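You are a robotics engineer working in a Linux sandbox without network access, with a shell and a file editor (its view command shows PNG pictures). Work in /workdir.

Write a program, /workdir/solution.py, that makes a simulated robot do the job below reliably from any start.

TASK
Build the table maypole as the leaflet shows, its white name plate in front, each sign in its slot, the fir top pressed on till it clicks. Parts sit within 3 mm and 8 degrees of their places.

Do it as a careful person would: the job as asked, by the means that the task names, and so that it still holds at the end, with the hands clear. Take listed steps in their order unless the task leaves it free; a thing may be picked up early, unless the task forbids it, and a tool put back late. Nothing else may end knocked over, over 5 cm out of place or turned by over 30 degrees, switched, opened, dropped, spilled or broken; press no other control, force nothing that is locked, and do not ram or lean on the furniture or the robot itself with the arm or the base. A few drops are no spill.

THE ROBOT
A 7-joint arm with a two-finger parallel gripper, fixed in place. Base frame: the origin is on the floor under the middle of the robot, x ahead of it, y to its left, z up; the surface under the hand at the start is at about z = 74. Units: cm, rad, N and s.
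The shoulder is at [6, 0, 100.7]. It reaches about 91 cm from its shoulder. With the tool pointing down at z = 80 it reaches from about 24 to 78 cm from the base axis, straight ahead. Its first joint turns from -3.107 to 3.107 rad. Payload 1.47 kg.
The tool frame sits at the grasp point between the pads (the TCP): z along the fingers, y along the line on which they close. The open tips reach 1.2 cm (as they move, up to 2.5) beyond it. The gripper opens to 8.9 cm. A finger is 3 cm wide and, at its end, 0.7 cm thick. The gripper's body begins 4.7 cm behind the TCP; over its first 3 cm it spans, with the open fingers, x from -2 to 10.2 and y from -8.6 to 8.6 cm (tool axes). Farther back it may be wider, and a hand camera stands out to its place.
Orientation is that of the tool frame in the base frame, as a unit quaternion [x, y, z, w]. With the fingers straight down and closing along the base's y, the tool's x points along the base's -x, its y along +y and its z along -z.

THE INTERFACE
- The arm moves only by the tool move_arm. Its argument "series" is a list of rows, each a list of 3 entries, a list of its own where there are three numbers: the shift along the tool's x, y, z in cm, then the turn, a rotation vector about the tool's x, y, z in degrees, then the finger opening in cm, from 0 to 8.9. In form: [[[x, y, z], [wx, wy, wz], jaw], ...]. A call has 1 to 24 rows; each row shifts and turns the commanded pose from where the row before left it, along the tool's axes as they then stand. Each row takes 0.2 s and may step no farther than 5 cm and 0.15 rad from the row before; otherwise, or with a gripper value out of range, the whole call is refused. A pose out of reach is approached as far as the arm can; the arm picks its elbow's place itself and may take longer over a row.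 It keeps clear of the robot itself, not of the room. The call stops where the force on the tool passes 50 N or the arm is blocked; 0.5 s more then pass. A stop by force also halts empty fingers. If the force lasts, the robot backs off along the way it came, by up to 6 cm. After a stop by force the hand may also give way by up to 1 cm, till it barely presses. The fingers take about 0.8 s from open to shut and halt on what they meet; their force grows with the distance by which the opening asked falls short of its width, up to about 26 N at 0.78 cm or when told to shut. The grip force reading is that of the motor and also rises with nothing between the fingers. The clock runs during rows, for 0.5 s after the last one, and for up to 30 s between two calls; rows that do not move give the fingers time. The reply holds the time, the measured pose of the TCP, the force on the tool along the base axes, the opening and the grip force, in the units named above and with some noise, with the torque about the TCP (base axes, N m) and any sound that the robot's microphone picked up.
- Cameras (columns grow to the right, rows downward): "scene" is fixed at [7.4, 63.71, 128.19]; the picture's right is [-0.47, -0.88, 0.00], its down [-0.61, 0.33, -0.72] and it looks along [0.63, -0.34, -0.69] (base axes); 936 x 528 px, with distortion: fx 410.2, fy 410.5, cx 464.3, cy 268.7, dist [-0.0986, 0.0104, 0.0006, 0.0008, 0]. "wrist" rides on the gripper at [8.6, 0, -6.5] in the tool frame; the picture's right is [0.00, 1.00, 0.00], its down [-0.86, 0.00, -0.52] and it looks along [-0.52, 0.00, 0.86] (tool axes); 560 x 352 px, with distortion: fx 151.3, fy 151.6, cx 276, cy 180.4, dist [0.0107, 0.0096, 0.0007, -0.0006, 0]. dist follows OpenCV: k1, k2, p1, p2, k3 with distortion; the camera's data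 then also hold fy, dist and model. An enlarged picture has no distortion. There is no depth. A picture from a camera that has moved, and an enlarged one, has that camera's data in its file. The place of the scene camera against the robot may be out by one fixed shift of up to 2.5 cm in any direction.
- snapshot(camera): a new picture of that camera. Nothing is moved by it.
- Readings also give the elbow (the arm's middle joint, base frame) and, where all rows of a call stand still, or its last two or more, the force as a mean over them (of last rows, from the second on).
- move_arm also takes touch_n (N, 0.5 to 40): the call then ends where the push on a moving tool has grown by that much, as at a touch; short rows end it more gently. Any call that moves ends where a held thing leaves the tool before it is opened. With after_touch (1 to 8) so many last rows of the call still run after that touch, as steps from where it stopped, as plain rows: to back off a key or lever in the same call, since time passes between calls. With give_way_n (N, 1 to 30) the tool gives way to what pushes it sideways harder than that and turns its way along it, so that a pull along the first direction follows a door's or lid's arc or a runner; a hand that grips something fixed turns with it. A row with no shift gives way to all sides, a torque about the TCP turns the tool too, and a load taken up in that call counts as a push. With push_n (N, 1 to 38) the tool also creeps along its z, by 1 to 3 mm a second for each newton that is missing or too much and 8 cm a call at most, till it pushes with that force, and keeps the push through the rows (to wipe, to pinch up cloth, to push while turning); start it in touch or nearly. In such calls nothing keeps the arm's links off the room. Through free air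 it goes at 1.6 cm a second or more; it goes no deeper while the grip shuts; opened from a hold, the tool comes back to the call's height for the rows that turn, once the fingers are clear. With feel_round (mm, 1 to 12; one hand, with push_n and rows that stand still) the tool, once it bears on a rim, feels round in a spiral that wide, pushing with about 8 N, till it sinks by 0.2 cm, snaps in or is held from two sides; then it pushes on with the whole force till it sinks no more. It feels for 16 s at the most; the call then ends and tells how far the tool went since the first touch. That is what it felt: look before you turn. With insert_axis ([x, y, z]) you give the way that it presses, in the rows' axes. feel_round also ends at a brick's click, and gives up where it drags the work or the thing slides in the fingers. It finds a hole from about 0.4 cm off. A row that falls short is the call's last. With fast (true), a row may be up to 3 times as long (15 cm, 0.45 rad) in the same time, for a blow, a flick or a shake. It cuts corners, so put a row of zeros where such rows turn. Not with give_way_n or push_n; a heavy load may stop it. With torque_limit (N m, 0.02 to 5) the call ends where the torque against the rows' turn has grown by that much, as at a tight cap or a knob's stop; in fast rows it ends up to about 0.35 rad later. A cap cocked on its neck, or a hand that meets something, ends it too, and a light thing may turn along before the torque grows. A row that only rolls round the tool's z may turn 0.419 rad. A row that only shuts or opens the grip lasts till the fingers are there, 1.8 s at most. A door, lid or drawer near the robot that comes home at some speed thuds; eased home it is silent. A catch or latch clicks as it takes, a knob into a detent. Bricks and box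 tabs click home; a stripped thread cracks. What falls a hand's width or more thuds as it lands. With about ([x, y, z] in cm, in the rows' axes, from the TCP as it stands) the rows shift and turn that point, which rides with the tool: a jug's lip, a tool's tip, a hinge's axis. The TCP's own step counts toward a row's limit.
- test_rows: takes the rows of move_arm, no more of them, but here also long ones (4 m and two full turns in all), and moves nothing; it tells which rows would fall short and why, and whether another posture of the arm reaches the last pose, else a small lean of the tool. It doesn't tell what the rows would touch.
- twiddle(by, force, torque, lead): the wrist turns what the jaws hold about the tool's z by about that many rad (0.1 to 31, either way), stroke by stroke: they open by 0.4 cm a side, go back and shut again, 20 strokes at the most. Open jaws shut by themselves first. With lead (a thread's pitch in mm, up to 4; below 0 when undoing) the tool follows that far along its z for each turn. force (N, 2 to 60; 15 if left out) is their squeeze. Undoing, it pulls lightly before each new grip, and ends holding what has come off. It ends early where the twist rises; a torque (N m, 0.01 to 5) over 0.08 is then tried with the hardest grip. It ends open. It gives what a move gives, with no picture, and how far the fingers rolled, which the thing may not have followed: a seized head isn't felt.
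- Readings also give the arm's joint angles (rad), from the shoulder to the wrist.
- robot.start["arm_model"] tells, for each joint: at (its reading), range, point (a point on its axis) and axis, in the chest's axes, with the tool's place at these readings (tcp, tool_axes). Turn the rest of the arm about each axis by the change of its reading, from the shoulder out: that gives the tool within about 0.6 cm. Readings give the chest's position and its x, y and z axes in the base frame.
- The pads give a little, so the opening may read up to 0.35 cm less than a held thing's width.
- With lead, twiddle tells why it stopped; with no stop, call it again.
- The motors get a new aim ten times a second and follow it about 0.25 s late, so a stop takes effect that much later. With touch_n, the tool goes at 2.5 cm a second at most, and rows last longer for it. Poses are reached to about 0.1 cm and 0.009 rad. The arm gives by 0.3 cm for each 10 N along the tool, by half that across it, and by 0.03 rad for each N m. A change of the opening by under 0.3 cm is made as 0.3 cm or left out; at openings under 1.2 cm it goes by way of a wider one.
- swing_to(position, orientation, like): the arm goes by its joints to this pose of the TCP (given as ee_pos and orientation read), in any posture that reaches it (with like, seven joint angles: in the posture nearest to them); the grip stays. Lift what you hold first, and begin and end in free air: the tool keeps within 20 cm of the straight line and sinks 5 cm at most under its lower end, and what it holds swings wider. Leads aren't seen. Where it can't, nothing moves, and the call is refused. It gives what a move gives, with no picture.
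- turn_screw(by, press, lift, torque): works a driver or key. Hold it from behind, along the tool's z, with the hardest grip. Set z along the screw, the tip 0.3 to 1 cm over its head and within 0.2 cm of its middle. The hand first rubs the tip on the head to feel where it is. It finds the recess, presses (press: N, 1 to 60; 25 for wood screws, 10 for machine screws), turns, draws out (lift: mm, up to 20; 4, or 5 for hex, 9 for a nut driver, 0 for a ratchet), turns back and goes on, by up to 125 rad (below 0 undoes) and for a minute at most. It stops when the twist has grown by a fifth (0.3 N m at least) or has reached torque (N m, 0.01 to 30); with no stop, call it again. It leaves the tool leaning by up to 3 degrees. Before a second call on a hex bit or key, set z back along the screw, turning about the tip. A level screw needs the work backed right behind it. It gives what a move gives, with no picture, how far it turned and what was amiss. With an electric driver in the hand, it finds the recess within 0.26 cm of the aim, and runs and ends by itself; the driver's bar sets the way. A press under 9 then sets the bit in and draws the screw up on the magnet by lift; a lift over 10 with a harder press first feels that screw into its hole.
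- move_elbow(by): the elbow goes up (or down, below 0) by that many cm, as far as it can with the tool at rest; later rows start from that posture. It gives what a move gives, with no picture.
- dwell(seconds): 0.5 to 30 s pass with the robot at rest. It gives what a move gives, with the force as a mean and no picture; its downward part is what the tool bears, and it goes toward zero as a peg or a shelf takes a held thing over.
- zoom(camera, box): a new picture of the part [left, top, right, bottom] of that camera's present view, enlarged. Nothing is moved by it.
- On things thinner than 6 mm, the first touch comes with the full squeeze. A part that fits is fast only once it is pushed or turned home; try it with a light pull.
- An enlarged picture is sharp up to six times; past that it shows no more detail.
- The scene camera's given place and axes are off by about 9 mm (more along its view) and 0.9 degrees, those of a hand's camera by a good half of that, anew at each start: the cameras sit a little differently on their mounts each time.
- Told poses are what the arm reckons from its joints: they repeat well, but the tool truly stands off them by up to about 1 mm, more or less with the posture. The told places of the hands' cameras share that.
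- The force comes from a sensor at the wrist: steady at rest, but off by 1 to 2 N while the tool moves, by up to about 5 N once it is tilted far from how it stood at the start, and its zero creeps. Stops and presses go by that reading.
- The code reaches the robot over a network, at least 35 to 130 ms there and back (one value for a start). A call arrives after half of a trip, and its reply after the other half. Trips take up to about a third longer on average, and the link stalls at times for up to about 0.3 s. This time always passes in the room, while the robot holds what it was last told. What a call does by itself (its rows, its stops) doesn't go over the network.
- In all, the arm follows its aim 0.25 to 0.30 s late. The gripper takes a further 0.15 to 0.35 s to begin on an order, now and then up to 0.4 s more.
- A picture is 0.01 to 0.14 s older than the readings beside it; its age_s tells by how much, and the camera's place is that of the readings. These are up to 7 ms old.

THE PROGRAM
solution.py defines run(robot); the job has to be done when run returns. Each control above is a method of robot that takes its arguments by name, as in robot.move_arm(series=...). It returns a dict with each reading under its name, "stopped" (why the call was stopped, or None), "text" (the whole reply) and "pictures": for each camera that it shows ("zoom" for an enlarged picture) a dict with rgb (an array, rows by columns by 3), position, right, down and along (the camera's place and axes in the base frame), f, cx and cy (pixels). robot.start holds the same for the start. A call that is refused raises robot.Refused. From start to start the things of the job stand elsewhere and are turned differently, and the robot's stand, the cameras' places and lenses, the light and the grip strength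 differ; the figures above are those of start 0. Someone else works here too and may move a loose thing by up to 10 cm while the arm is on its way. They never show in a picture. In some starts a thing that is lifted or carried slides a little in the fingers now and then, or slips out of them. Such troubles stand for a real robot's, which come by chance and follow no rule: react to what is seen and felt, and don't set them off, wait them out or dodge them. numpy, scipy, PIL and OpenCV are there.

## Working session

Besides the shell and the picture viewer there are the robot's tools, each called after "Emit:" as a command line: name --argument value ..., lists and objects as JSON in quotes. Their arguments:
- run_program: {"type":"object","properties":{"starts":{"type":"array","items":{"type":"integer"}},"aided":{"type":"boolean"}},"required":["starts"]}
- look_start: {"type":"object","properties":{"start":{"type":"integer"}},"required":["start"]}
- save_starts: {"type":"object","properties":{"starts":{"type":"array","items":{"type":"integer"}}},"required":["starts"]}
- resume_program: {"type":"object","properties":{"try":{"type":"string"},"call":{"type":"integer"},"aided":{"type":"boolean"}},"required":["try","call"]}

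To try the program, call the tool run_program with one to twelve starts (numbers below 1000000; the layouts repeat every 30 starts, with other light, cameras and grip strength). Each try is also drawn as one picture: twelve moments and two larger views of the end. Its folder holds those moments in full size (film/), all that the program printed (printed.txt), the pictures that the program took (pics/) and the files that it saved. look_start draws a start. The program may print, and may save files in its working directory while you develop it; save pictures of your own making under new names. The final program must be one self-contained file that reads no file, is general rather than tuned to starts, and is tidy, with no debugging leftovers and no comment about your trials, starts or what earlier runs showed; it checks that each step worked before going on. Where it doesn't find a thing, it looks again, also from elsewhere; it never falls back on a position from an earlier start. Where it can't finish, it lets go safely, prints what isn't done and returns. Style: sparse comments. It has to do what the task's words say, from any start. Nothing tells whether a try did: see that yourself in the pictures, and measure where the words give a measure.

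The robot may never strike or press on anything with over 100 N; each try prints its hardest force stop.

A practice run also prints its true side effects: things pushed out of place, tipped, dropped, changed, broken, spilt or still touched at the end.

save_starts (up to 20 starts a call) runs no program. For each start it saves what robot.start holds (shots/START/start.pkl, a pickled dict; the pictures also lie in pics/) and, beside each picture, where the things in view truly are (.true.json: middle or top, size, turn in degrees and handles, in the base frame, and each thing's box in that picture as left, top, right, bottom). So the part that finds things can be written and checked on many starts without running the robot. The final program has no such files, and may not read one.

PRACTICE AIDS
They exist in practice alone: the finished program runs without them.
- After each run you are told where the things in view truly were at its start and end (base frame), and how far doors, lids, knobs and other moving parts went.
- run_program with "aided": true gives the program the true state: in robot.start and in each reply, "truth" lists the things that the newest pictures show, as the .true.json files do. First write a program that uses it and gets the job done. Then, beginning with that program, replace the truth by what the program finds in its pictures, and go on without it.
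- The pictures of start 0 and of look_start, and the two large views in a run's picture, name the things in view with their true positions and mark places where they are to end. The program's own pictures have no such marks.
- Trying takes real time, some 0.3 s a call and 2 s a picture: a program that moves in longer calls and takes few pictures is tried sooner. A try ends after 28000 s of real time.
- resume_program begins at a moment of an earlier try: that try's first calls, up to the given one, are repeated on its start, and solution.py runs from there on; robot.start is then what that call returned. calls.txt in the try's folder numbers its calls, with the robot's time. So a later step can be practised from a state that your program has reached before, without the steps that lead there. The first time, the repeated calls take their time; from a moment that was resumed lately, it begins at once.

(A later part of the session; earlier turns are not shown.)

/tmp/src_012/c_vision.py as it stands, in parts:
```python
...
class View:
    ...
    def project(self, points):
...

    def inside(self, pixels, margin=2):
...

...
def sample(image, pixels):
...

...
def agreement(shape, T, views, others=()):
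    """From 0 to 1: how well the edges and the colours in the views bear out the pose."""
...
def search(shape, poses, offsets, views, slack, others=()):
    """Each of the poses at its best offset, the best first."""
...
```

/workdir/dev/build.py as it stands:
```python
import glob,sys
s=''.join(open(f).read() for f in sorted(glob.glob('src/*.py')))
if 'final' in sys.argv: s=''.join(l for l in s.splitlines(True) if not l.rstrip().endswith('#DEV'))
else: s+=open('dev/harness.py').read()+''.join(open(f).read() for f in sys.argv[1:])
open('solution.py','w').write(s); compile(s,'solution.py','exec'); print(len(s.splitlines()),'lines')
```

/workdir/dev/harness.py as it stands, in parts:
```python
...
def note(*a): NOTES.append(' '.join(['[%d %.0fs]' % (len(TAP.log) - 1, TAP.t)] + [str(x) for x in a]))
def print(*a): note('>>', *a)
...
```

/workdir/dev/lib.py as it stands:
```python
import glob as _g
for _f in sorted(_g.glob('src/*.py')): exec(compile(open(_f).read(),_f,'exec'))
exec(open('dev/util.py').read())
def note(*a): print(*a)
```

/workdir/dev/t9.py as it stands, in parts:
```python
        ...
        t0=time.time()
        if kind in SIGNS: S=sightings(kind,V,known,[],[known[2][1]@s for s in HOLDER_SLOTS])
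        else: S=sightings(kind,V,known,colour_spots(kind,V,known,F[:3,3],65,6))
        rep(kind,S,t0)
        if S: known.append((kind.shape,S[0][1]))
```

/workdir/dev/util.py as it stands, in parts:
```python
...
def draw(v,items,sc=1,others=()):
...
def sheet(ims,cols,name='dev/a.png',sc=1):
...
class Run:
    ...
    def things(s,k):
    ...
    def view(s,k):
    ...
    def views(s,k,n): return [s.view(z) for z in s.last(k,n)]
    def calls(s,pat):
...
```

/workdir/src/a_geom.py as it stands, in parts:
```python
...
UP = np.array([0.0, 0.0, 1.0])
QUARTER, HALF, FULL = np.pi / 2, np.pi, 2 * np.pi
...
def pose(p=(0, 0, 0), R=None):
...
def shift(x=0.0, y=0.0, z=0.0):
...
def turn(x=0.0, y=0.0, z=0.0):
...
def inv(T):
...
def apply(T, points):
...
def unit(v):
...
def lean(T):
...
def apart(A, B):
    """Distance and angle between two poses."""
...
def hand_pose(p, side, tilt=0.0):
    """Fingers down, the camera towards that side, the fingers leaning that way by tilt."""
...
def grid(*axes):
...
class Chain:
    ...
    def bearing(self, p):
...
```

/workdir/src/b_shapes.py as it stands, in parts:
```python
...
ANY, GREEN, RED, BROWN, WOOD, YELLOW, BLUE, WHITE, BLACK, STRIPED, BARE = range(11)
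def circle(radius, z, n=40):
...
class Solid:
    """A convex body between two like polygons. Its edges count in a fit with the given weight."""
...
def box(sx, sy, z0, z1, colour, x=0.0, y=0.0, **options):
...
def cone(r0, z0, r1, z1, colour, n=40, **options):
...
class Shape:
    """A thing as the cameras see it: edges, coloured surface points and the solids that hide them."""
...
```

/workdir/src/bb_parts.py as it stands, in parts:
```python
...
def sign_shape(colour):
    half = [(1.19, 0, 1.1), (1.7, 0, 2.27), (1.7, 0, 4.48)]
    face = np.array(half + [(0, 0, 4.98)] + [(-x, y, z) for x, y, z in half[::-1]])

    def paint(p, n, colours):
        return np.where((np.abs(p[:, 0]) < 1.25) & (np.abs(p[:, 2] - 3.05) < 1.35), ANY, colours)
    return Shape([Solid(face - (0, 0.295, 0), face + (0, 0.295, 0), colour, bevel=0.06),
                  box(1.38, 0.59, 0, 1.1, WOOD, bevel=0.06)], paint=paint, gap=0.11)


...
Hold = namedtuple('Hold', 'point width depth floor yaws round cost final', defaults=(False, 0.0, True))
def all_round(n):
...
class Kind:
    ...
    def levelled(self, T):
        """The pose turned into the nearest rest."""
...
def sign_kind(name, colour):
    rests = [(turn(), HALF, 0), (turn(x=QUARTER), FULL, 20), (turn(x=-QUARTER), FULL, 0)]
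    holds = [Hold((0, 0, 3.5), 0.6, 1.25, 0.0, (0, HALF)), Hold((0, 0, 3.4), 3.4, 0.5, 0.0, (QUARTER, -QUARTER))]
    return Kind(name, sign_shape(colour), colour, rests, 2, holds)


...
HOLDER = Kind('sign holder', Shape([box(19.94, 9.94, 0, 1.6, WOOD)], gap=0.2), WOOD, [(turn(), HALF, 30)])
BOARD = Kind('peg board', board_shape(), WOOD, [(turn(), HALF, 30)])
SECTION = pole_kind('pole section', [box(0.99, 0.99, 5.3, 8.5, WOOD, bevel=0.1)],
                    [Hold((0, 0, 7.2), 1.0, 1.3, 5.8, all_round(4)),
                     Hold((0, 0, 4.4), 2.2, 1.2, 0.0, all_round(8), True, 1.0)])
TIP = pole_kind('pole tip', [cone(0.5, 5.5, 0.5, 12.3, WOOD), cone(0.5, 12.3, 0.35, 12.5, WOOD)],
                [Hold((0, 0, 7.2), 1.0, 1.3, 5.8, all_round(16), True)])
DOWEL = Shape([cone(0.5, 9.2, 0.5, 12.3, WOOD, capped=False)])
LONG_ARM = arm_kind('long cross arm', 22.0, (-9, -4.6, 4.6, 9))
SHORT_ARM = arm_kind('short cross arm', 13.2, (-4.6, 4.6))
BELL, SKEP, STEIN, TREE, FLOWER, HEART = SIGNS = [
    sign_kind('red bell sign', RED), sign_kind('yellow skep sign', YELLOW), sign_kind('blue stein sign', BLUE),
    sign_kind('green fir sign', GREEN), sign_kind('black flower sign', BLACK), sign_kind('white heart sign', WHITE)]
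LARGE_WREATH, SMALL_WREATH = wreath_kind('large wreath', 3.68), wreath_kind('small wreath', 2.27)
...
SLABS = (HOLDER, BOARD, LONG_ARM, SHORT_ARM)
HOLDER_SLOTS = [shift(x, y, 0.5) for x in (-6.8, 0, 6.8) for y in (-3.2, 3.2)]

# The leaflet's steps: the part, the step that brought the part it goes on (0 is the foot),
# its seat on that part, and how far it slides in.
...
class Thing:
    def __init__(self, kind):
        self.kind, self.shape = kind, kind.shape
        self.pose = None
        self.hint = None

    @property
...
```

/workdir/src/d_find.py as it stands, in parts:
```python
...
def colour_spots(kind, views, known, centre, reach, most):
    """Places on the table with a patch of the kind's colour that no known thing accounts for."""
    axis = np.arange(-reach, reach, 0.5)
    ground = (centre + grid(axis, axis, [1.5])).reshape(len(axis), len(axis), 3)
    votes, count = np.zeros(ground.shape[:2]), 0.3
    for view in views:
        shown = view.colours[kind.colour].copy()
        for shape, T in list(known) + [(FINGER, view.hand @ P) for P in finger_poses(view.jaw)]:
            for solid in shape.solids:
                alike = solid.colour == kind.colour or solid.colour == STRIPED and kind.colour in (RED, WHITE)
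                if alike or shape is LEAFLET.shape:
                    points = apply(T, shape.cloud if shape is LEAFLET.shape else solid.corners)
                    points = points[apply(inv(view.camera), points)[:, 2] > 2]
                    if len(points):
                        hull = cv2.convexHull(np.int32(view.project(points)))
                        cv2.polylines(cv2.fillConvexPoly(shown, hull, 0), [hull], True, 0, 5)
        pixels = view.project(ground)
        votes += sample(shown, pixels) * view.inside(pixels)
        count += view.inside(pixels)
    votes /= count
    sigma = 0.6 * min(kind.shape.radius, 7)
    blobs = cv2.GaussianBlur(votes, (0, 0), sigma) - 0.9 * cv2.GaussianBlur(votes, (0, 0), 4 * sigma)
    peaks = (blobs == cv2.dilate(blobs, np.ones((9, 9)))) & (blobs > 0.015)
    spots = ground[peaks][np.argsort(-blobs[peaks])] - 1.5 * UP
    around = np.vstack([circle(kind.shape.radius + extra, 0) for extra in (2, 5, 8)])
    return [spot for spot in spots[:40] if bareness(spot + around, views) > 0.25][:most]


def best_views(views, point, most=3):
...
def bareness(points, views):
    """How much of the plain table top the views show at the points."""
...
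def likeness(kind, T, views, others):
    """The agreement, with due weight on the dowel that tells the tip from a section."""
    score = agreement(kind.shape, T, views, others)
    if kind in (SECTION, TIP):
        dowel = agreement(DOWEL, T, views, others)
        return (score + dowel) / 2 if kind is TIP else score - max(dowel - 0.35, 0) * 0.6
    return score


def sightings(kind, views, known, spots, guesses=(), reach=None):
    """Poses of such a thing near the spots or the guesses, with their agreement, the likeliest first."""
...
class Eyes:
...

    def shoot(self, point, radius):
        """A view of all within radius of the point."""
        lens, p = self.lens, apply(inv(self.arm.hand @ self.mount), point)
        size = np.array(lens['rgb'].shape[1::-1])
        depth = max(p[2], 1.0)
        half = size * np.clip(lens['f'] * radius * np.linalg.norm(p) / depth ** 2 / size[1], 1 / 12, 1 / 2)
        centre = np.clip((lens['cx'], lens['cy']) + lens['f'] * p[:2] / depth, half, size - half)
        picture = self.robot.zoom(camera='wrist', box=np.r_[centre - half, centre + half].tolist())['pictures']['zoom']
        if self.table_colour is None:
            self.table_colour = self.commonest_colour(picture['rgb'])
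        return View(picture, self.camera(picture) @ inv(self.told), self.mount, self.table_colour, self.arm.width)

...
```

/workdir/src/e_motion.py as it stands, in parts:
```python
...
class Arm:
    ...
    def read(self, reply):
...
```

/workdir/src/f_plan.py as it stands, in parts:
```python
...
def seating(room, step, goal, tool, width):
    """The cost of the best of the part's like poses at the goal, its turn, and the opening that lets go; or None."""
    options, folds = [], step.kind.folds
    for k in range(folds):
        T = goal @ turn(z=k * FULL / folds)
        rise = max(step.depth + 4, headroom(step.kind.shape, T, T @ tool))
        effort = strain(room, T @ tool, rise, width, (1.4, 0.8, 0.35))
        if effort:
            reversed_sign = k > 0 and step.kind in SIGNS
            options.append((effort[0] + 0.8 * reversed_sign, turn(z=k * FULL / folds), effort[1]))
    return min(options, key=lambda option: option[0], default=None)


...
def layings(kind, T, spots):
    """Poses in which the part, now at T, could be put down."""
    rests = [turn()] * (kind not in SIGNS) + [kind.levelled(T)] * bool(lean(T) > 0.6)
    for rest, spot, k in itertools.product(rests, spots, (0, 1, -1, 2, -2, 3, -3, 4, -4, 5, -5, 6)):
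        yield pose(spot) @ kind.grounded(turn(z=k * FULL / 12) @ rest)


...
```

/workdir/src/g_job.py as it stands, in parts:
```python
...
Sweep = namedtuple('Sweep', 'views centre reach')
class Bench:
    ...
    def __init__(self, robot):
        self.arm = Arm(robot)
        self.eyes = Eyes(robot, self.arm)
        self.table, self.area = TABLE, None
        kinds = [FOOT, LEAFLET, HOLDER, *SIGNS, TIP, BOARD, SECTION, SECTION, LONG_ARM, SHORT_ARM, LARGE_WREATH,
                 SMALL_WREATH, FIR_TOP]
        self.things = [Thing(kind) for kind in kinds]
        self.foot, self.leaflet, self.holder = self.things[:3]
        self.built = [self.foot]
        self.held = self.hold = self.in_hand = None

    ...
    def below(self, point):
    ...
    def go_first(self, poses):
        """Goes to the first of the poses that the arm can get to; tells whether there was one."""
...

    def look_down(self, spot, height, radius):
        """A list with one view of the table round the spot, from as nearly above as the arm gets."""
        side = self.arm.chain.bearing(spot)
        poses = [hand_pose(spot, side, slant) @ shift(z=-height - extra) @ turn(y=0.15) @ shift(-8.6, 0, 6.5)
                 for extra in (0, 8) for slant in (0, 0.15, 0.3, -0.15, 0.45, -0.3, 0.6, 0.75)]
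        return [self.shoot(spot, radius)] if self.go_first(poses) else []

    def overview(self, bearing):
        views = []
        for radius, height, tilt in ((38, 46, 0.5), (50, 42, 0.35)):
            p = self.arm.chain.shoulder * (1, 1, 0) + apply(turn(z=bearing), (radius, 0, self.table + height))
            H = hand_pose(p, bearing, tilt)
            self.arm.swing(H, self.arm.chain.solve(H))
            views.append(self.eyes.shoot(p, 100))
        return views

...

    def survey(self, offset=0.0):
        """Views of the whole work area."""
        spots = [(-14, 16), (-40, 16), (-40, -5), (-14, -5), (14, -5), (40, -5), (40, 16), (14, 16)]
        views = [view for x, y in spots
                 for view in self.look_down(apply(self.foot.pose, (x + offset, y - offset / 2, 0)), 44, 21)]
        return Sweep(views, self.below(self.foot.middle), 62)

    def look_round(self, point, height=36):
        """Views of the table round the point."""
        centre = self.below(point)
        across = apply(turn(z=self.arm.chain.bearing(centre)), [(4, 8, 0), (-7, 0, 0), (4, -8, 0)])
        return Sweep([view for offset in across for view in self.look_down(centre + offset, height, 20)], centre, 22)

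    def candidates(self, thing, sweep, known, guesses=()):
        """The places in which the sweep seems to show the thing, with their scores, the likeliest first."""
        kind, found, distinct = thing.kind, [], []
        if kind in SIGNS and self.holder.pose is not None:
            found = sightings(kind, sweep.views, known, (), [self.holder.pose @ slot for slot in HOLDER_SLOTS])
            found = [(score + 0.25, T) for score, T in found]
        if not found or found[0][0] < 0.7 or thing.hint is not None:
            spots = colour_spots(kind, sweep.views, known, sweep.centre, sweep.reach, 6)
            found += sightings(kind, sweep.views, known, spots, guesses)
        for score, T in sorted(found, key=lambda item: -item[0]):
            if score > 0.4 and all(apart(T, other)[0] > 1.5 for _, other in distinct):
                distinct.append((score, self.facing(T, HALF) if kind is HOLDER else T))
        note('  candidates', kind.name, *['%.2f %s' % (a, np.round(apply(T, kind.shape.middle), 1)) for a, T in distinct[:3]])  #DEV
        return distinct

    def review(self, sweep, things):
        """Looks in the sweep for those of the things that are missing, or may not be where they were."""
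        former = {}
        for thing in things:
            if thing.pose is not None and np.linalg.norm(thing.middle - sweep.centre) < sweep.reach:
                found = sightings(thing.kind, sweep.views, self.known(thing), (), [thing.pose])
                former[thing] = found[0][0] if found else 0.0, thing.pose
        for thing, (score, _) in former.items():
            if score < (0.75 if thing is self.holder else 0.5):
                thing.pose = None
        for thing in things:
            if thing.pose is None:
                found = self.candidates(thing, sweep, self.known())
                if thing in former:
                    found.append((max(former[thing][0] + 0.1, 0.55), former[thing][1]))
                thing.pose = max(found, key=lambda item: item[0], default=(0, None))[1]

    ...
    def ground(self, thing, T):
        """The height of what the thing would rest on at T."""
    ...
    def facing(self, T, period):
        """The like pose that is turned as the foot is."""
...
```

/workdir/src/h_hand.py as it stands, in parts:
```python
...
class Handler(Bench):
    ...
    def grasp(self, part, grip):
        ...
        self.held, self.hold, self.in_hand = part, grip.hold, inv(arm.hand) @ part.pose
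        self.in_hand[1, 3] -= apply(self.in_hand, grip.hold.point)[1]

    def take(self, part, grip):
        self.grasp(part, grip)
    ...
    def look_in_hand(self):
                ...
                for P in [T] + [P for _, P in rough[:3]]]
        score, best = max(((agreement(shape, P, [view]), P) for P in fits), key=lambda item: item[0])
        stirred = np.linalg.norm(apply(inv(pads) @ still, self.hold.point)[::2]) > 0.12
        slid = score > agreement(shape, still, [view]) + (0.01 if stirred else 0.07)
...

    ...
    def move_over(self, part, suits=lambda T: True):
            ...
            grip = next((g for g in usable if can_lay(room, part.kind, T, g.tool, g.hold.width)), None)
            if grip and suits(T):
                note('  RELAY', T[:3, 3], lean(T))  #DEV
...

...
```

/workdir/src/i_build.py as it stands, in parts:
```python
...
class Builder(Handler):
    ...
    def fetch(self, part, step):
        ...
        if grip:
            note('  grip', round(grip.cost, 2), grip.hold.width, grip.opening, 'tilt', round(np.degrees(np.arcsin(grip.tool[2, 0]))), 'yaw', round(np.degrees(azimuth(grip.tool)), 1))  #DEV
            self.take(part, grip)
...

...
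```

View /workdir/dev/a.png

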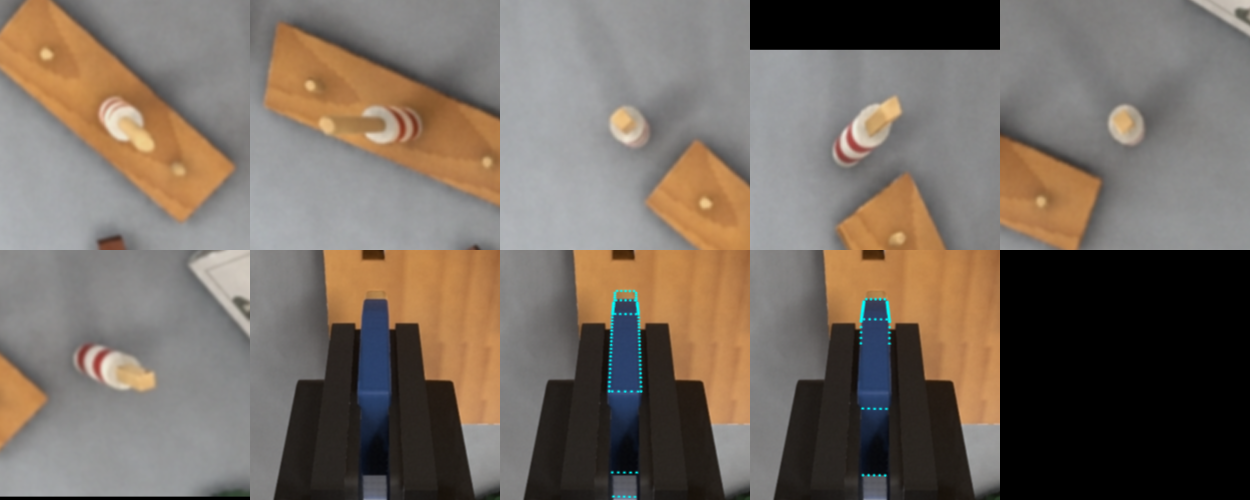

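```bash
cd /workdir; cat > dev/ed.py <<'E'
def sub(f,a,b,n=1):
    import glob
    f=glob.glob(f'/workdir/src/{f}_*.py')[0]
    s=open(f).read(); assert s.count(a)>=1,(f,a); assert n==0 or s.count(a)==1,('many',f,a); open(f,'w').write(s.replace(a,b))
def between(f,a,b,new):
    import glob
    f=glob.glob(f'/workdir/src/{f}_*.py')[0]
    s=open(f).read(); i=s.index(a); j=s.index(b,i) if b else len(s); open(f,'w').write(s[:i]+new+s[j:])
E
python3 - <<'E'
exec(open('/workdir/dev/ed.py').read())
sub('d',"""    ground = (centre + grid(axis, axis, [1.5])).reshape(len(axis), len(axis), 3)
    votes, count = np.zeros(ground.shape[:2]), 0.3
""","""    ground = (centre + grid(axis, axis, [0])).reshape(len(axis), len(axis), 3)
    heights = (1.2, 3.0, 4.8) if kind in (SECTION, TIP) else (1.0, 2.5)
    votes, count = np.zeros((2, len(axis), len(axis), len(heights)))
""")
sub('d',"""        pixels = view.project(ground)
        votes += sample(shown, pixels) * view.inside(pixels)
        count += view.inside(pixels)
    votes /= count
""","""        for k, height in enumerate(heights):
            pixels = view.project(ground + height * UP)
            votes[..., k] += sample(shown, pixels) * view.inside(pixels)
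            count[..., k] += view.inside(pixels)
    votes /= count + 0.3
""")
sub('d',"blobs = cv2.GaussianBlur(votes, (0, 0), sigma) - 0.9 * cv2.GaussianBlur(votes, (0, 0), 4 * sigma)","blobs = (cv2.GaussianBlur(votes, (0, 0), sigma) - 0.9 * cv2.GaussianBlur(votes, (0, 0), 4 * sigma)).max(2)")
sub('d',"[np.argsort(-blobs[peaks])] - 1.5 * UP","[np.argsort(-blobs[peaks])]")
E
cat > dev/t10.py <<'E'
exec(open('dev/lib.py').read())
for run,k in (('013_start14',42),('013_start2',44),('013_start22',0)):
    R=Run(run); k=R.calls('candidates')[0]; V=R.views(k,8); th=R.things(k+6); known=[(K.shape,T) for K,T in th[:9]]
    c=np.r_[th[0][1][:2,3],74]
    sp=colour_spots(TIP,V,known,c,62,12); print(np.array(sp)[:,:2].round(1).tolist())
    print([(round(a,2),T[:3,3].round(1).tolist()) for a,T in sightings(TIP,V,known,sp[:6])][:5])
E
python3 dev/t10.py | sed 's/np.float64//g'; sed -n '/\[290 /,$p' runs/013_start2/notes.txt | cut -c1-200 | head -8
```

```text
[[30.9, 63.4], [60.4, 10.9], [9.9, 75.9], [41.9, 48.9]]
[((0.5), [9.6, 76.5, 73.9]), ((0.47), [9.6, 76.5, 74.0]), ((0.44), [31.2, 63.6, 74.0]), ((0.43), [9.6, 76.5, 74.1]), ((0.42), [31.2, 63.6, 74.1])]
[[23.1, 43.5], [35.1, 66.0], [64.1, 29.5], [12.6, 69.0], [37.6, 29.0], [62.1, 12.0]]
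[((0.68), [35.5, 65.8, 75.4]), ((0.67), [35.5, 65.8, 75.4]), ((0.62), [35.5, 65.8, 75.4]), ((0.61), [35.5, 65.8, 75.3]), ((0.46), [12.7, 69.0, 74.0])]
[[31.5, 65.5], [62.5, 40.5], [49.0, 38.0]]
[((0.5), [34.1, 61.4, 75.1]), ((0.35), [33.6, 62.2, 75.2]), ((0.29), [33.2, 62.8, 75.1]), ((0.2), [29.2, 69.0, 75.1]), ((0.11), [60.1, 40.2, 73.9])]
[290 390s]   take blue stein sign 0.84 [17.   63.89 74.26] lean 90 yaw -102.9 err [-0.1   0.09 -0.04] yaw 77.0 tilt 90 (-0.02 0.01 -0.00|-0.0 -0.0 -0.2)
[297 398s]   take blue stein sign 0.78 [16.99 63.9  74.26] lean 90 yaw -103.1 err [-0.11  0.1  -0.04] yaw 77.0 tilt 90 (-0.01 -0.03 0.00|0.0 0.0 0.6)
[303 408s]   in hand blue stein sign 0.82 [16.91 63.82 86.24] lean 89 yaw -102.5 err [-0.09  0.12 -0.06] yaw 78.0 tilt 90  0.78 (0.00 0.00 -0.03|0.2 -0.5 -0.0) (0.12 0.00 -0.15|0.2 0.5 -0.1)
[309 419s]   mate (0.15 0.09 -0.04|0.3 -0.3 0.6) 0.84
[311 420s]   in hand blue stein sign 0.78 [34.6  48.86 87.99] lean 1 yaw 135.4 err [-0.1   0.06 -0.01] yaw -45.0 tilt 0 SLID 0.39 (0.01 0.03 0.01|-0.0 -0.1 0.0) (0.50 0.03 -0.05|-0.1 1.6 -0.1)
[311 420s] >> Trying again: the blue stein sign slid in the fingers
[314 424s]   in hand blue stein sign 0.79 [34.67 48.85 91.  ] lean 1 yaw 135.4 err [-0.03  0.05  0.  ] yaw -45.0 tilt 0  0.79 (0.00 0.00 0.00|0.0 -0.0 -0.0) (0.01 0.00 0.00|0.1 -0.6 0.0)
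[314 424s] >> Trying again: the blue stein sign cannot be set in this grip
```

```bash
cd /workdir; cat > dev/t10.py <<'E'
exec(open('dev/lib.py').read())
ims=[]
for run,pts in (('013_start14',[(18.8,66.2)]),('013_start22',[(33.1,74.7),(13.7,59.5)])):
    R=Run(run); k=R.calls('candidates')[0]; V=R.views(k,8); th=R.things(k+6); known=[(K.shape,T) for K,T in th[:9]]
    c=np.r_[th[0][1][:2,3],74]
    around = np.vstack([circle(TIP.shape.radius + extra, 0) for extra in (2, 5, 8)])
    for p in pts:
        p=np.r_[p,74]; print(bareness(p+around,V))
        for v in best_views(V,p)[:2]:
            im=draw(v,[]); ims+=[im,np.uint8(255*np.dstack([v.colours[BARE]*.5,v.colours[WHITE],v.colours[RED]]))]
sheet(ims,4,sc=0.8)
E
python3 dev/t10.py; grep candidates runs/013_start22/notes.txt | head -20
```

```text
0.8680543881395589
0.8432203746931527
0.9123894813919314
[44 54s]   candidates sign holder 0.85 [52.6 20.9 74.9]
[44 54s]   candidates red bell sign 0.78 [50.5 18.6 77.1]
[44 54s]   candidates yellow skep sign 0.93 [45.5 23.3 77.1]
[44 54s]   candidates blue stein sign 0.81 [54.9 23.2 77. ]
[44 54s]   candidates green fir sign 0.89 [55.4 13.9 77.1]
[44 54s]   candidates black flower sign 0.69 [29.4 22.1 76.5] 0.66 [28.5 21.5 74.2] 0.63 [50.  28.  77.1]
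[44 54s]   candidates white heart sign 1.01 [59.7 18.5 77.1] 0.67 [50.  27.9 77. ]
[44 54s]   candidates pole tip 0.50 [30.7 66.7 75.1]
[44 54s]   candidates peg board 0.87 [33.1 74.8 75.3]
[44 54s]   candidates pole section 0.67 [13.8 59.5 79.4]
[44 54s]   candidates pole section
[44 54s]   candidates long cross arm 0.91 [27.3 56.5 74.6] 0.78 [27.1 56.8 75.2]
[44 54s]   candidates short cross arm 0.82 [12.1 61.  74.7] 0.51 [31.6 60.8 75.6]
[44 54s]   candidates large wreath 0.66 [60.  40.3 75.5]
[44 54s]   candidates small wreath 0.69 [48.3 38.3 75.5]
[44 54s]   candidates fir top 0.78 [61.1 28.3 76.9] 0.43 [61.8 28.5 76.2] 0.43 [61.7 27.9 76.1]
[62 103s]   candidates pole section
[314 387s]   candidates pole tip 0.66 [32.6 75.6 80.2] 0.65 [33.1 74.7 81.5]
[314 387s]   candidates pole section 0.78 [30.4 67.3 75.1]
[314 387s]   candidates blue stein sign
```

View /workdir/dev/a.png

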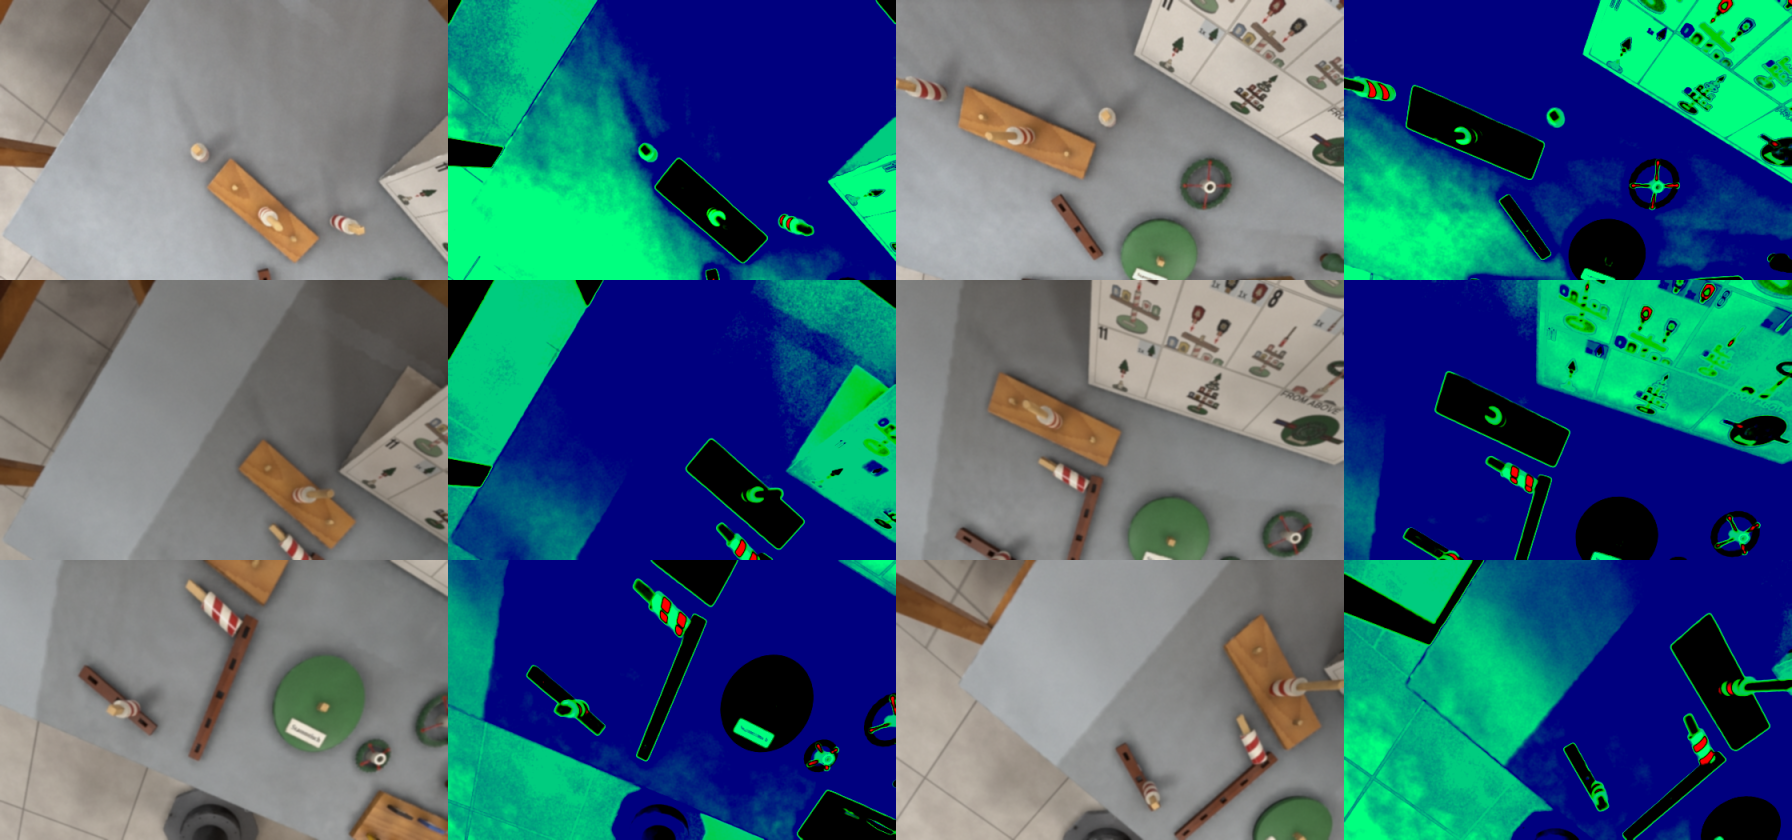

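```bash
cd /workdir; python3 - <<'E'
exec(open('/workdir/dev/ed.py').read())
sub('d',"(blobs > 0.015)","(blobs > 0.004)")
sub('d',"""        dowel = agreement(DOWEL, T, views, others)
""","""        dowel = agreement(DOWEL, T @ shift(z=10.6 if kind is TIP else 8.9), views, others)
""")
sub('bb',"DOWEL = Shape([cone(0.5, 9.2, 0.5, 12.3, WOOD, capped=False)])","DOWEL = Shape([cone(0.5, 0, 0.5, 1.7, WOOD, capped=False)], gap=0.1)")
sub('bb',"""    return Shape([Solid(face - (0, 0.295, 0), face + (0, 0.295, 0), colour, bevel=0.06),
                  box(1.38, 0.59, 0, 1.1, WOOD, bevel=0.06)], paint=paint, gap=0.11)""",
"""    shape = Shape([Solid(face - (0, 0.295, 0), face + (0, 0.295, 0), colour, bevel=0.06),
                   box(1.38, 0.59, 0, 1.1, WOOD, bevel=0.06)], paint=paint, gap=0.11)
    shape.cloud[:, 0] *= 0.85  # a sign yields a little in its slot
    return shape""")
sub('bb',"""    holds = [Hold((0, 0, 3.5), 0.6, 1.25, 0.0, (0, HALF)), Hold((0, 0, 3.4), 3.4, 0.5, 0.0, (QUARTER, -QUARTER))]""",
"""    rests += [(turn(y=way * a), FULL, 12 * (way > 0)) for a in (1.15, QUARTER, 2.855) for way in (1, -1)]
    holds = [Hold((0, 0, 3.6), 3.4, 0.5, 0.0, (QUARTER, -QUARTER)),
             Hold((0, 0, 3.0), 0.6, 0.6, 0.0, (0, HALF), final=False)]""")
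sub('bb',"BELL, SKEP, STEIN, TREE, FLOWER, HEART = SIGNS","BELL, SKEP, STEIN, TREE, HEART, FLOWER = SIGNS")
sub('bb',"sign_kind('black flower sign', BLACK), sign_kind('white heart sign', WHITE)","sign_kind('white heart sign', WHITE), sign_kind('black flower sign', BLACK)")
sub('bb',"for x in (-6.8, 0, 6.8) for y in (-3.2, 3.2)]\n","for x in (-6.8, 0, 6.8) for y in (-3.2, 3.2)]\nBOARD_PEGS = [shift(x, 0, 1.2) @ turn(z=a) for x in (-6.5, 0, 6.5) for a in all_round(4)]\n")
sub('f',"""    rests = [turn()] * (kind not in SIGNS) + [kind.levelled(T)] * bool(lean(T) > 0.6)
""","""    if kind in SIGNS:
        tips = [unit(np.cross(face, UP)) * np.arccos(np.clip(face[2], -1, 1)) for face in (T[:3, 1], -T[:3, 1])]
        rests = [turn(*share * tip) @ T for share in (1, 0.75, 0.55) for tip in tips if np.linalg.norm(tip) < 2.5]
    else:
        rests = [turn()] + [kind.levelled(T)] * bool(lean(T) > 0.6)
""")
sub('f',"(1.4, 0.8, 0.35)","(1.4, 0.4)")
sub('g',"*SIGNS, TIP, BOARD, SECTION","*SIGNS, BOARD, TIP, SECTION")
sub('g',"        self.built = [self.foot]\n","        self.board = self.things[kinds.index(BOARD)]\n        self.built = [self.foot]\n")
between('g',"    def look_down","    def overview",'''    def sweep(self, spots, height, reach):
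        """Views of the table round each spot: from as nearly above as the arm gets, and from the next spot."""
        views = []
        for spot, last in zip(spots, np.roll(spots, 1, axis=0)):
            side = self.arm.chain.bearing(spot)
            if self.go_first(hand_pose(spot, side, slant) @ shift(z=-height - extra) @ turn(y=0.3) @ shift(-8.6, 0, 6.5)
                             for extra in (0, 8) for slant in (0, 0.15, -0.15, 0.3, -0.3, 0.45, -0.45, 0.6, 0.75)):
                views += [self.shoot(point, 20) for point in (spot, last) if self.eyes.covers(point)]
        return Sweep(views, np.mean(spots, axis=0), reach)

''')
between('g',"    def survey","    def review",'''    def survey(self, offset=0.0):
        """Views of the whole work area."""
        spots = [(-14, 16), (-40, 16), (-40, -5), (-14, -5), (14, -5), (40, -5), (40, 16), (14, 16)]
        return self.sweep(apply(self.foot.pose, [(x + offset, y - offset / 2, 0) for x, y in spots]), 42, 62)

    def look_round(self, point, height=36):
        """Views of the table round the point."""
        T = pose(self.below(point)) @ turn(z=self.arm.chain.bearing(point))
        return self.sweep(apply(T, [(5, 10, 0), (-9, 0, 0), (5, -10, 0)]), height, 24)

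    def candidates(self, thing, sweep, known, guesses=()):
        """The places in which the sweep seems to show the thing, with their scores, the likeliest first."""
        kind, found, distinct = thing.kind, [], []
        rack, places = (self.holder, HOLDER_SLOTS) if kind in SIGNS else (self.board, BOARD_PEGS * (kind is TIP))
        if rack.pose is not None:
            found = sightings(kind, sweep.views, known, (), [rack.pose @ place for place in places])
            found = [(score + 0.35 * (kind in SIGNS and not thing.handled), T) for score, T in found]
        if not found or found[0][0] < 0.6 or thing.hint is not None:
            spots = colour_spots(kind, sweep.views, known, sweep.centre, sweep.reach, 8)
            found += sightings(kind, sweep.views, known, spots, guesses)
        for score, T in sorted(found, key=lambda item: -item[0]):
            if score > 0.4 and all(apart(T, other)[0] > 1.5 for _, other in distinct):
                distinct.append((score, self.facing(T, HALF) if kind is HOLDER else T))
        note('  candidates', kind.name, *['%.2f %s' % (a, np.round(apply(T, kind.shape.middle), 1)) for a, T in distinct[:3]])  #DEV
        return distinct

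''')
sub('bb',"""        self.pose = None
        self.hint = None
""","""        self.pose = self.hint = None
        self.handled = False
""")
sub('h',"        self.in_hand[1, 3] -= apply(self.in_hand, grip.hold.point)[1]\n","        self.in_hand[1, 3] -= apply(self.in_hand, grip.hold.point)[1]\n        part.handled = True\n")
sub('d',"""    def shoot(self""","""    def covers(self, point):
        p = apply(inv(self.arm.hand @ self.mount), point)
        return abs(p[0]) < 1.5 * p[2] and -0.9 * p[2] < p[1] < 0.6 * p[2]

    def shoot(self""")
sub('h',"""        score, best = max(((agreement(shape, P, [view]), P) for P in fits), key=lambda item: item[0])""",
"""        score, best = max(((agreement(shape, P, [view]), P) for P in fits),
                          key=lambda item: item[0] + 0.12 * (item[1] is fits[0]))""")
sub('h',"if grip and suits(T):","if grip and suits(part.kind.levelled(T)):")
sub('i',"np.arcsin(grip.tool[2, 0])","np.arctan2(grip.tool[2, 0], -grip.tool[2, 2])")
E
cat > dev/sum.py <<'E'
# usage: sum.py RUNNO  -> compact summary
import sys,glob,re
for d in sorted(glob.glob(f'runs/{sys.argv[1]}_start*'),key=lambda d:int(d.split('start')[1])):
    try: L=open(d+'/notes.txt').read().splitlines()
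    except Exception: print(d,'no notes'); continue
    print('==',d,L[-1], 'pecks',sum(' peck ' in l for l in L)); step='';n=0
    for l in L:
        if 'STEP' in l: step=l.split('STEP')[1]
        if re.search('>>|!!|SLID|RELAY|ASIDE|TOUCH UP|INJECT',l) and 'None snap' not in l:
            n+=1
            if n<=int(sys.argv[2] if len(sys.argv)>2 else 8) or 'Stopped' in l or 'built' in l: print('  ',step[:14].ljust(14),re.sub(r'\s+',' ',l).replace('; the commanded pose is now the measured one','')[:210])
E
python3 dev/build.py
```

```text
1827 lines
```

Emit:
run_program --starts '[2,14,22,5]' --aided true

```text
start 2: the program ran to its end; ended at 711 s after 555 calls; force stops 0; side effects: none; picture: runs/014_start2/film.png
truly, at the start (base frame, cm): striped pole section middle [23.1, 43.7, 79.4], turned 123.0 degrees; long cross arm middle [19.3, 44.9, 74.6], turned -24.0 degrees; striped pole section middle [12.8, 68.9, 78.2], turned 130.0 degrees; short cross arm middle [26.8, 61.1, 74.6], turned 157.0 degrees; striped pole tip middle [35.5, 65.6, 81.4], turned -44.0 degrees; blue stein sign middle [57.2, 16.5, 77.0], turned -51.0 degrees; yellow skep sign middle [48.0, 17.7, 77.0], turned -51.0 degrees; white heart sign middle [61.6, 11.3, 77.0], turned -51.0 degrees; green fir sign middle [56.6, 7.2, 77.0], turned -51.0 degrees; red bell sign middle [52.3, 12.4, 77.0], turned -51.0 degrees; black flower sign middle [52.9, 21.8, 77.0], turned -51.0 degrees; large wreath middle [36.4, 27.2, 75.4], turned -149.0 degrees; small wreath middle [64.3, 29.2, 75.4], turned -70.0 degrees; little fir top middle [68.4, 8.0, 75.3], turned 140.0 degrees; maypole foot middle [41.0, 42.4, 76.1], turned -45.0 degrees; peg board middle [35.5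, 65.6, 75.2], turned -44.0 degrees
truly, at the end (base frame, cm): striped pole section middle [41.0, 42.4, 80.6], turned 135.0 degrees; long cross arm middle [41.0, 42.4, 82.5], turned -46.0 degrees; striped pole section middle [12.8, 68.9, 78.2], turned 130.0 degrees; short cross arm middle [26.8, 61.1, 74.6], turned 157.0 degrees; striped pole tip middle [35.5, 65.6, 81.4], turned -44.0 degrees; blue stein sign middle [35.2, 51.5, 74.3], turned 37.0 degrees; yellow skep sign middle [37.9, 45.7, 84.5], turned -47.0 degrees; white heart sign middle [44.1, 39.1, 84.5], turned -46.0 degrees; green fir sign middle [56.6, 7.2, 77.0], turned -51.0 degrees; red bell sign middle [52.3, 12.4, 77.0], turned -51.0 degrees; black flower sign middle [52.9, 21.8, 77.0], turned -51.0 degrees; large wreath middle [36.4, 27.2, 75.4], turned -149.0 degrees; small wreath middle [64.3, 29.2, 75.4], turned -70.0 degrees; little fir top middle [68.4, 8.0, 75.3], turned 140.0 degrees

start 14: the program ran to its end; ended at 1283 s after 1057 calls; force stops 0; side effects: none; picture: runs/014_start14/film.png
truly, at the start (base frame, cm): striped pole section middle [9.5, 76.4, 78.2], turned -144.0 degrees; long cross arm middle [13.2, 38.2, 74.6], turned 151.0 degrees; striped pole section middle [31.2, 63.5, 78.2], turned -168.0 degrees; short cross arm middle [19.0, 49.5, 74.6], turned -82.0 degrees; striped pole tip middle [18.8, 66.2, 81.4], turned -46.0 degrees; blue stein sign middle [43.0, 25.4, 77.0], turned -19.0 degrees; yellow skep sign middle [34.5, 21.5, 77.0], turned -19.0 degrees; white heart sign middle [49.4, 23.2, 77.0], turned -19.0 degrees; green fir sign middle [47.4, 17.2, 77.0], turned -19.0 degrees; red bell sign middle [40.9, 19.3, 77.0],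 turned -19.0 degrees; black flower sign middle [36.5, 27.6, 77.0], turned -19.0 degrees; large wreath middle [42.2, 48.0, 75.4], turned -158.0 degrees; small wreath middle [60.9, 9.9, 75.4], turned -130.0 degrees; little fir top middle [59.7, 25.4, 76.8], turned -49.0 degrees; sign holder middle [42.0, 22.4, 74.8], turned -19.0 degrees; maypole foot middle [30.4, 38.9, 76.1], turned -45.0 degrees
truly, at the end (base frame, cm): striped pole section middle [30.4, 38.9, 80.6], turned -130.0 degrees; long cross arm middle [30.4, 38.9, 82.5], turned 141.0 degrees; striped pole section middle [30.4, 38.9, 87.3], turned 136.0 degrees; short cross arm middle [30.4, 38.9, 89.2], turned -41.0 degrees; striped pole tip middle [30.4, 38.9, 96.0], turned -138.0 degrees; blue stein sign middle [23.4, 44.6, 84.5], turned -39.0 degrees; yellow skep sign middle [26.9, 41.8, 84.5], turned -39.0 degrees; white heart sign middle [33.9, 36.0, 84.5], turned -39.0 degrees; green fir sign middle [37.4, 33.2, 84.5], turned -39.0 degrees; red bell sign middle [26.9, 41.9, 91.2], turned -41.0 degrees; black flower sign middle [33.9, 35.9, 91.2], turned -41.0 degrees; large wreath middle [30.4, 38.9, 96.7], turned -134.0 degrees; small wreath middle [30.4, 39.0, 99.5], turned -45.0 degrees; little fir top middle [30.4, 38.9, 103.8], turned -2.0 degrees

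start 22: the program ran to its end; ended at 1403 s after 1170 calls; force stops 0; side effects: none; picture: runs/014_start22/film.png
truly, at the start (base frame, cm): striped pole section middle [13.7, 59.5, 79.4], turned 34.0 degrees; long cross arm middle [27.2, 56.5, 74.6], turned 45.0 degrees; striped pole section middle [30.3, 67.2, 75.1], turned 32.0 degrees; short cross arm middle [12.0, 61.0, 74.6], turned -62.0 degrees; striped pole tip middle [33.1, 74.7, 81.4], turned -52.0 degrees; blue stein sign middle [54.8, 23.2, 77.0], turned -44.0 degrees; yellow skep sign middle [45.4, 23.3, 77.0], turned -44.0 degrees; white heart sign middle [59.7, 18.5, 77.0], turned -44.0 degrees; green fir sign middle [55.3, 13.9, 77.0], turned -44.0 degrees; red bell sign middle [50.3, 18.6, 77.0], turned -44.0 degrees; black flower sign middle [49.8, 27.9, 77.0], turned -44.0 degrees; large wreath middle [59.9, 40.2, 75.4], turned 48.0 degrees; small wreath middle [48.3, 38.3, 75.4], turned -33.0 degrees; little fir top middle [61.0, 28.3, 76.8], turned -74.0 degrees; maypole foot middle [41.0, 49.5, 76.1], turned -45.0 degrees; sign holder middle [52.5, 20.9, 74.8], turned -44.0 degrees
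truly, at the end (base frame, cm): striped pole section middle [41.0, 49.5, 80.6], turned -40.0 degrees; long cross arm middle [41.0, 49.5, 82.5], turned 142.0 degrees; striped pole section middle [41.0, 49.5, 87.3], turned -127.0 degrees; short cross arm middle [41.0, 49.5, 89.2], turned -37.0 degrees; striped pole tip middle [41.0, 49.5, 96.0], turned -38.0 degrees; blue stein sign middle [34.0, 55.1, 84.5], turned 142.0 degrees; yellow skep sign middle [37.4, 52.3, 84.5], turned -38.0 degrees; white heart sign middle [44.6, 46.7, 84.5], turned -38.0 degrees; green fir sign middle [48.0, 43.9, 84.5], turned -38.0 degrees; red bell sign middle [37.4, 52.3, 91.2], turned -37.0 degrees; black flower sign middle [44.7, 46.7, 91.2], turned -37.0 degrees; large wreath middle [41.0, 49.6, 96.7], turned 45.0 degrees; small wreath middle [41.0, 49.5, 99.5], turned -135.0 degrees; little fir top middle [41.0, 49.5, 103.8], turned -52.0 degrees

start 5: the program ran to its end; ended at 1401 s after 1111 calls; force stops 0; side effects: none; picture: runs/014_start5/film.png
truly, at the start (base frame, cm): striped pole section middle [18.4, 43.1, 78.2], turned 87.0 degrees; long cross arm middle [26.7, 76.0, 74.6], turned -43.0 degrees; striped pole section middle [13.4, 53.7, 78.2], turned 4.0 degrees; short cross arm middle [9.1, 47.8, 74.6], turned 106.0 degrees; striped pole tip middle [21.3, 64.0, 81.4], turned -26.0 degrees; blue stein sign middle [49.5, 23.8, 77.0], turned -18.0 degrees; yellow skep sign middle [41.0, 19.9, 77.0], turned -18.0 degrees; white heart sign middle [55.9, 21.7, 77.0], turned -18.0 degrees; green fir sign middle [53.9, 15.6, 77.0], turned -18.0 degrees; red bell sign middle [47.5, 17.8, 77.0], turned -18.0 degrees; black flower sign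 middle [43.0, 26.0, 77.0], turned -18.0 degrees; large wreath middle [43.1, 54.7, 75.4], turned 136.0 degrees; small wreath middle [26.0, 28.1, 75.4], turned 46.0 degrees; little fir top middle [63.5, 35.5, 76.8], turned -18.0 degrees; maypole foot middle [30.4, 46.0, 76.1], turned -45.0 degrees; peg board middle [21.3, 64.0, 75.2], turned -26.0 degrees
truly, at the end (base frame, cm): striped pole section middle [30.4, 46.0, 87.3], turned 51.0 degrees; long cross arm middle [30.4, 46.0, 82.5], turned -42.0 degrees; striped pole section middle [30.4, 46.0, 80.6], turned -132.0 degrees; short cross arm middle [30.4, 46.0, 89.2], turned 141.0 degrees; striped pole tip middle [30.4, 46.0, 96.0], turned -36.0 degrees; blue stein sign middle [23.7, 52.0, 84.5], turned -42.0 degrees; white heart sign middle [33.8, 42.9, 84.5], turned -41.0 degrees; green fir sign middle [37.1, 39.9, 84.5], turned -43.0 degrees; red bell sign middle [26.9, 48.9, 91.2], turned -39.0 degrees; black flower sign middle [34.0, 43.2, 91.2], turned -40.0 degrees; large wreath middle [30.4, 45.9, 96.7], turned 134.0 degrees; small wreath middle [30.4, 46.0, 99.5], turned 44.0 degrees; little fir top middle [30.4, 46.0, 103.8], turned 14.0 degrees
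```

```bash
cd /workdir; python3 dev/sum.py 014
```

```text
== runs/014_start2 [555 710s] cpu 97 pecks 17
    pole section  [94 138s] TOUCH UP True
    long cross ar [132 187s] in hand long cross arm 0.88 [19.31 45.05 77.67] lean 0 yaw 156.4 err [0.01 0.15 0.07] yaw -24.0 tilt 0 SLID 0.79 (-0.00 -0.00 -0.01|0.0 -0.1 -0.1) (0.05 0.01 -0.15|-0.0 -0.2 -0.1)
    yellow skep s [170 241s] in hand yellow skep sign 0.86 [48.14 17.62 80.94] lean 1 yaw -50.1 err [ 0.04 0.02 -0.06] yaw -50.0 tilt 0 SLID 0.77 (-0.01 0.03 -0.01|-0.0 -0.1 0.2) (0.01 0.02 -0.07|-0.1 1.2 0.1)
    blue stein si [259 345s] in hand blue stein sign 0.88 [57.35 16.53 81.97] lean 0 yaw -50.2 err [0.15 0.03 0.07] yaw -50.0 tilt 0 SLID 0.78 (-0.00 -0.00 -0.01|0.0 0.3 -0.2) (0.11 0.02 -0.14|0.1 0.0 0.1)
    blue stein si [384 498s] >> Trying again: the blue stein sign is no longer where it was
    blue stein si [396 513s] >> Trying again: the blue stein sign is no longer where it was
    blue stein si [406 526s] >> Trying again: the blue stein sign is no longer where it was
    blue stein si [421 543s] >> Trying again: the blue stein sign is no longer where it was
    blue stein si [554 708s] >> Stopped: the blue stein sign would not go on.
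== runs/014_start5 [1111 1401s] cpu 151 pecks 49
    pole section  [64 104s] in hand pole section 0.76 [13.45 53.45 81.63] lean 2 yaw 86.2 err [ 0.05 -0.25 0.33] yaw -4.0 tilt 0 SLID 0.43 (-0.00 0.01 -0.00|-0.0 -0.0 0.0) (-0.10 0.04 -0.40|-0.0 1.9 0.1)
    pole section  [191 223s] >> Trying again: the pole section does not find its seat
    pole section  [193 227s] ASIDE [48.8 39.01 73.96] 0.0
    long cross ar [259 308s] RELAY [48.81 39.01 73.94] 0.0
    long cross ar [294 366s] >> Trying again: the long cross arm is no longer where it was
    yellow skep s [367 481s] in hand yellow skep sign 0.82 [41.1 19.8 82.01] lean 0 yaw -16.7 err [-0. -0. 0.01] yaw -18.0 tilt 1 SLID 0.69 (-0.05 0.04 -0.01|0.0 -0.4 -0.2) (-0.03 0.04 -0.10|0.1 0.1 -0.7)
    red bell sign [729 894s] in hand red bell sign 0.85 [47.59 17.67 81.9 ] lean 1 yaw -17.0 err [-0.01 -0.13 -0.1 ] yaw -18.0 tilt 1 SLID 0.76 (-0.05 0.04 -0.01|0.0 -0.3 -0.4) (-0.10 0.06 -0.02|0.4 0.9 -0.6)
    pole tip      [811 988s] in hand pole tip 0.79 [21.34 63.87 84.47] lean 1 yaw -24.1 err [ 0.04 -0.03 0.07] yaw -26.0 tilt 0 SLID 0.71 (-0.01 0.04 -0.00|-0.0 -0.1 2.4) (-0.11 0.06 -0.10|0.2 0.5 -23.8)
    fir top       [1110 1399s] >> The maypole is built.
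== runs/014_start14 [1057 1282s] cpu 139 pecks 48
    blue stein si [272 340s] RELAY [ 8.51 52.15 74.22] 0.9079783594057581
    blue stein si [287 370s] in hand blue stein sign 0.85 [23.6 45.79 89.25] lean 52 yaw -46.1 err [-0.9 0.89 -1.05] yaw -44.0 tilt 19 SLID 0.65 (-0.01 0.06 0.00|-0.0 -0.0 -0.6) (-0.68 0.01 1.49|-0.2 -33.3 0.7)
    blue stein si [328 439s] in hand blue stein sign 0.86 [ 7.67 48.99 77.89] lean 91 yaw -58.6 err [ 0.07 -0.01 -0.01] yaw -58.0 tilt 90 SLID 0.79 (0.01 0.02 -0.00|0.0 0.1 0.0) (0.12 0.04 -0.08|-0.2 0.8 -0.8)
    short cross a [491 628s] in hand short cross arm 0.85 [19.02 49.35 89.38] lean 0 yaw 98.9 err [ 0.02 0.05 -0.12] yaw -81.0 tilt 0 SLID 0.76 (-0.01 0.01 -0.00|-0.0 0.4 -0.1) (-0.03 0.03 -0.09|-0.1 -0.3 -0.3)
    black flower  [575 729s] in hand black flower sign 0.86 [36.61 27.62 88.91] lean 0 yaw -18.4 err [ 0.01 0.02 -0.09] yaw -19.0 tilt 0 SLID 0.75 (-0.05 0.03 -0.01|-0.0 -0.2 0.2) (0.01 0.05 -0.10|0.0 -0.1 2.1)
    pole tip      [803 971s] TOUCH UP True
    pole tip      [822 994s] TOUCH UP True
    pole tip      [859 1040s] TOUCH UP False
    fir top       [1056 1279s] >> The maypole is built.
== runs/014_start22 [1170 1403s] cpu 134 pecks 51
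    blue stein si [259 316s] !! move_arm stopped in row 11: the held thing left the tool None [54.76, 23.21, 85.07] 0.0
    blue stein si [259 316s] >> Trying again: the blue stein sign is not in the fingers as it should be
    blue stein si [360 419s] RELAY [24.83 51.07 74.3 ] 0.9098838988712666
    pole section  [516 624s] RELAY [26.38 45.62 75.03] 1.570796326798773
    pole section  [524 635s] >> Trying again: the pole section is no longer where it was
    pole section  [531 651s] RELAY [26.38 45.63 75.03] 1.5707963267769136
    pole section  [547 675s] in hand pole section 0.70 [30.63 67.18 87.2 ] lean 91 yaw 32.6 err [ 0.13 -0.02 0.1 ] yaw 32.0 tilt 90 SLID 0.59 (-0.01 0.03 -0.05|0.9 -0.0 0.1) (-0.06 0.04 -0.05|-0.9 -0.8 -0.4)
    red bell sign [666 822s] in hand red bell sign 0.87 [37.87 52.9 94.83] lean 0 yaw -44.2 err [-0.03 -0.1 0.03] yaw -44.0 tilt 0 SLID 0.35 (-0.00 -0.01 -0.00|0.0 0.0 0.0) (0.02 0.00 0.45|0.1 -0.0 0.0)
    fir top       [1169 1400s] >> The maypole is built.
```

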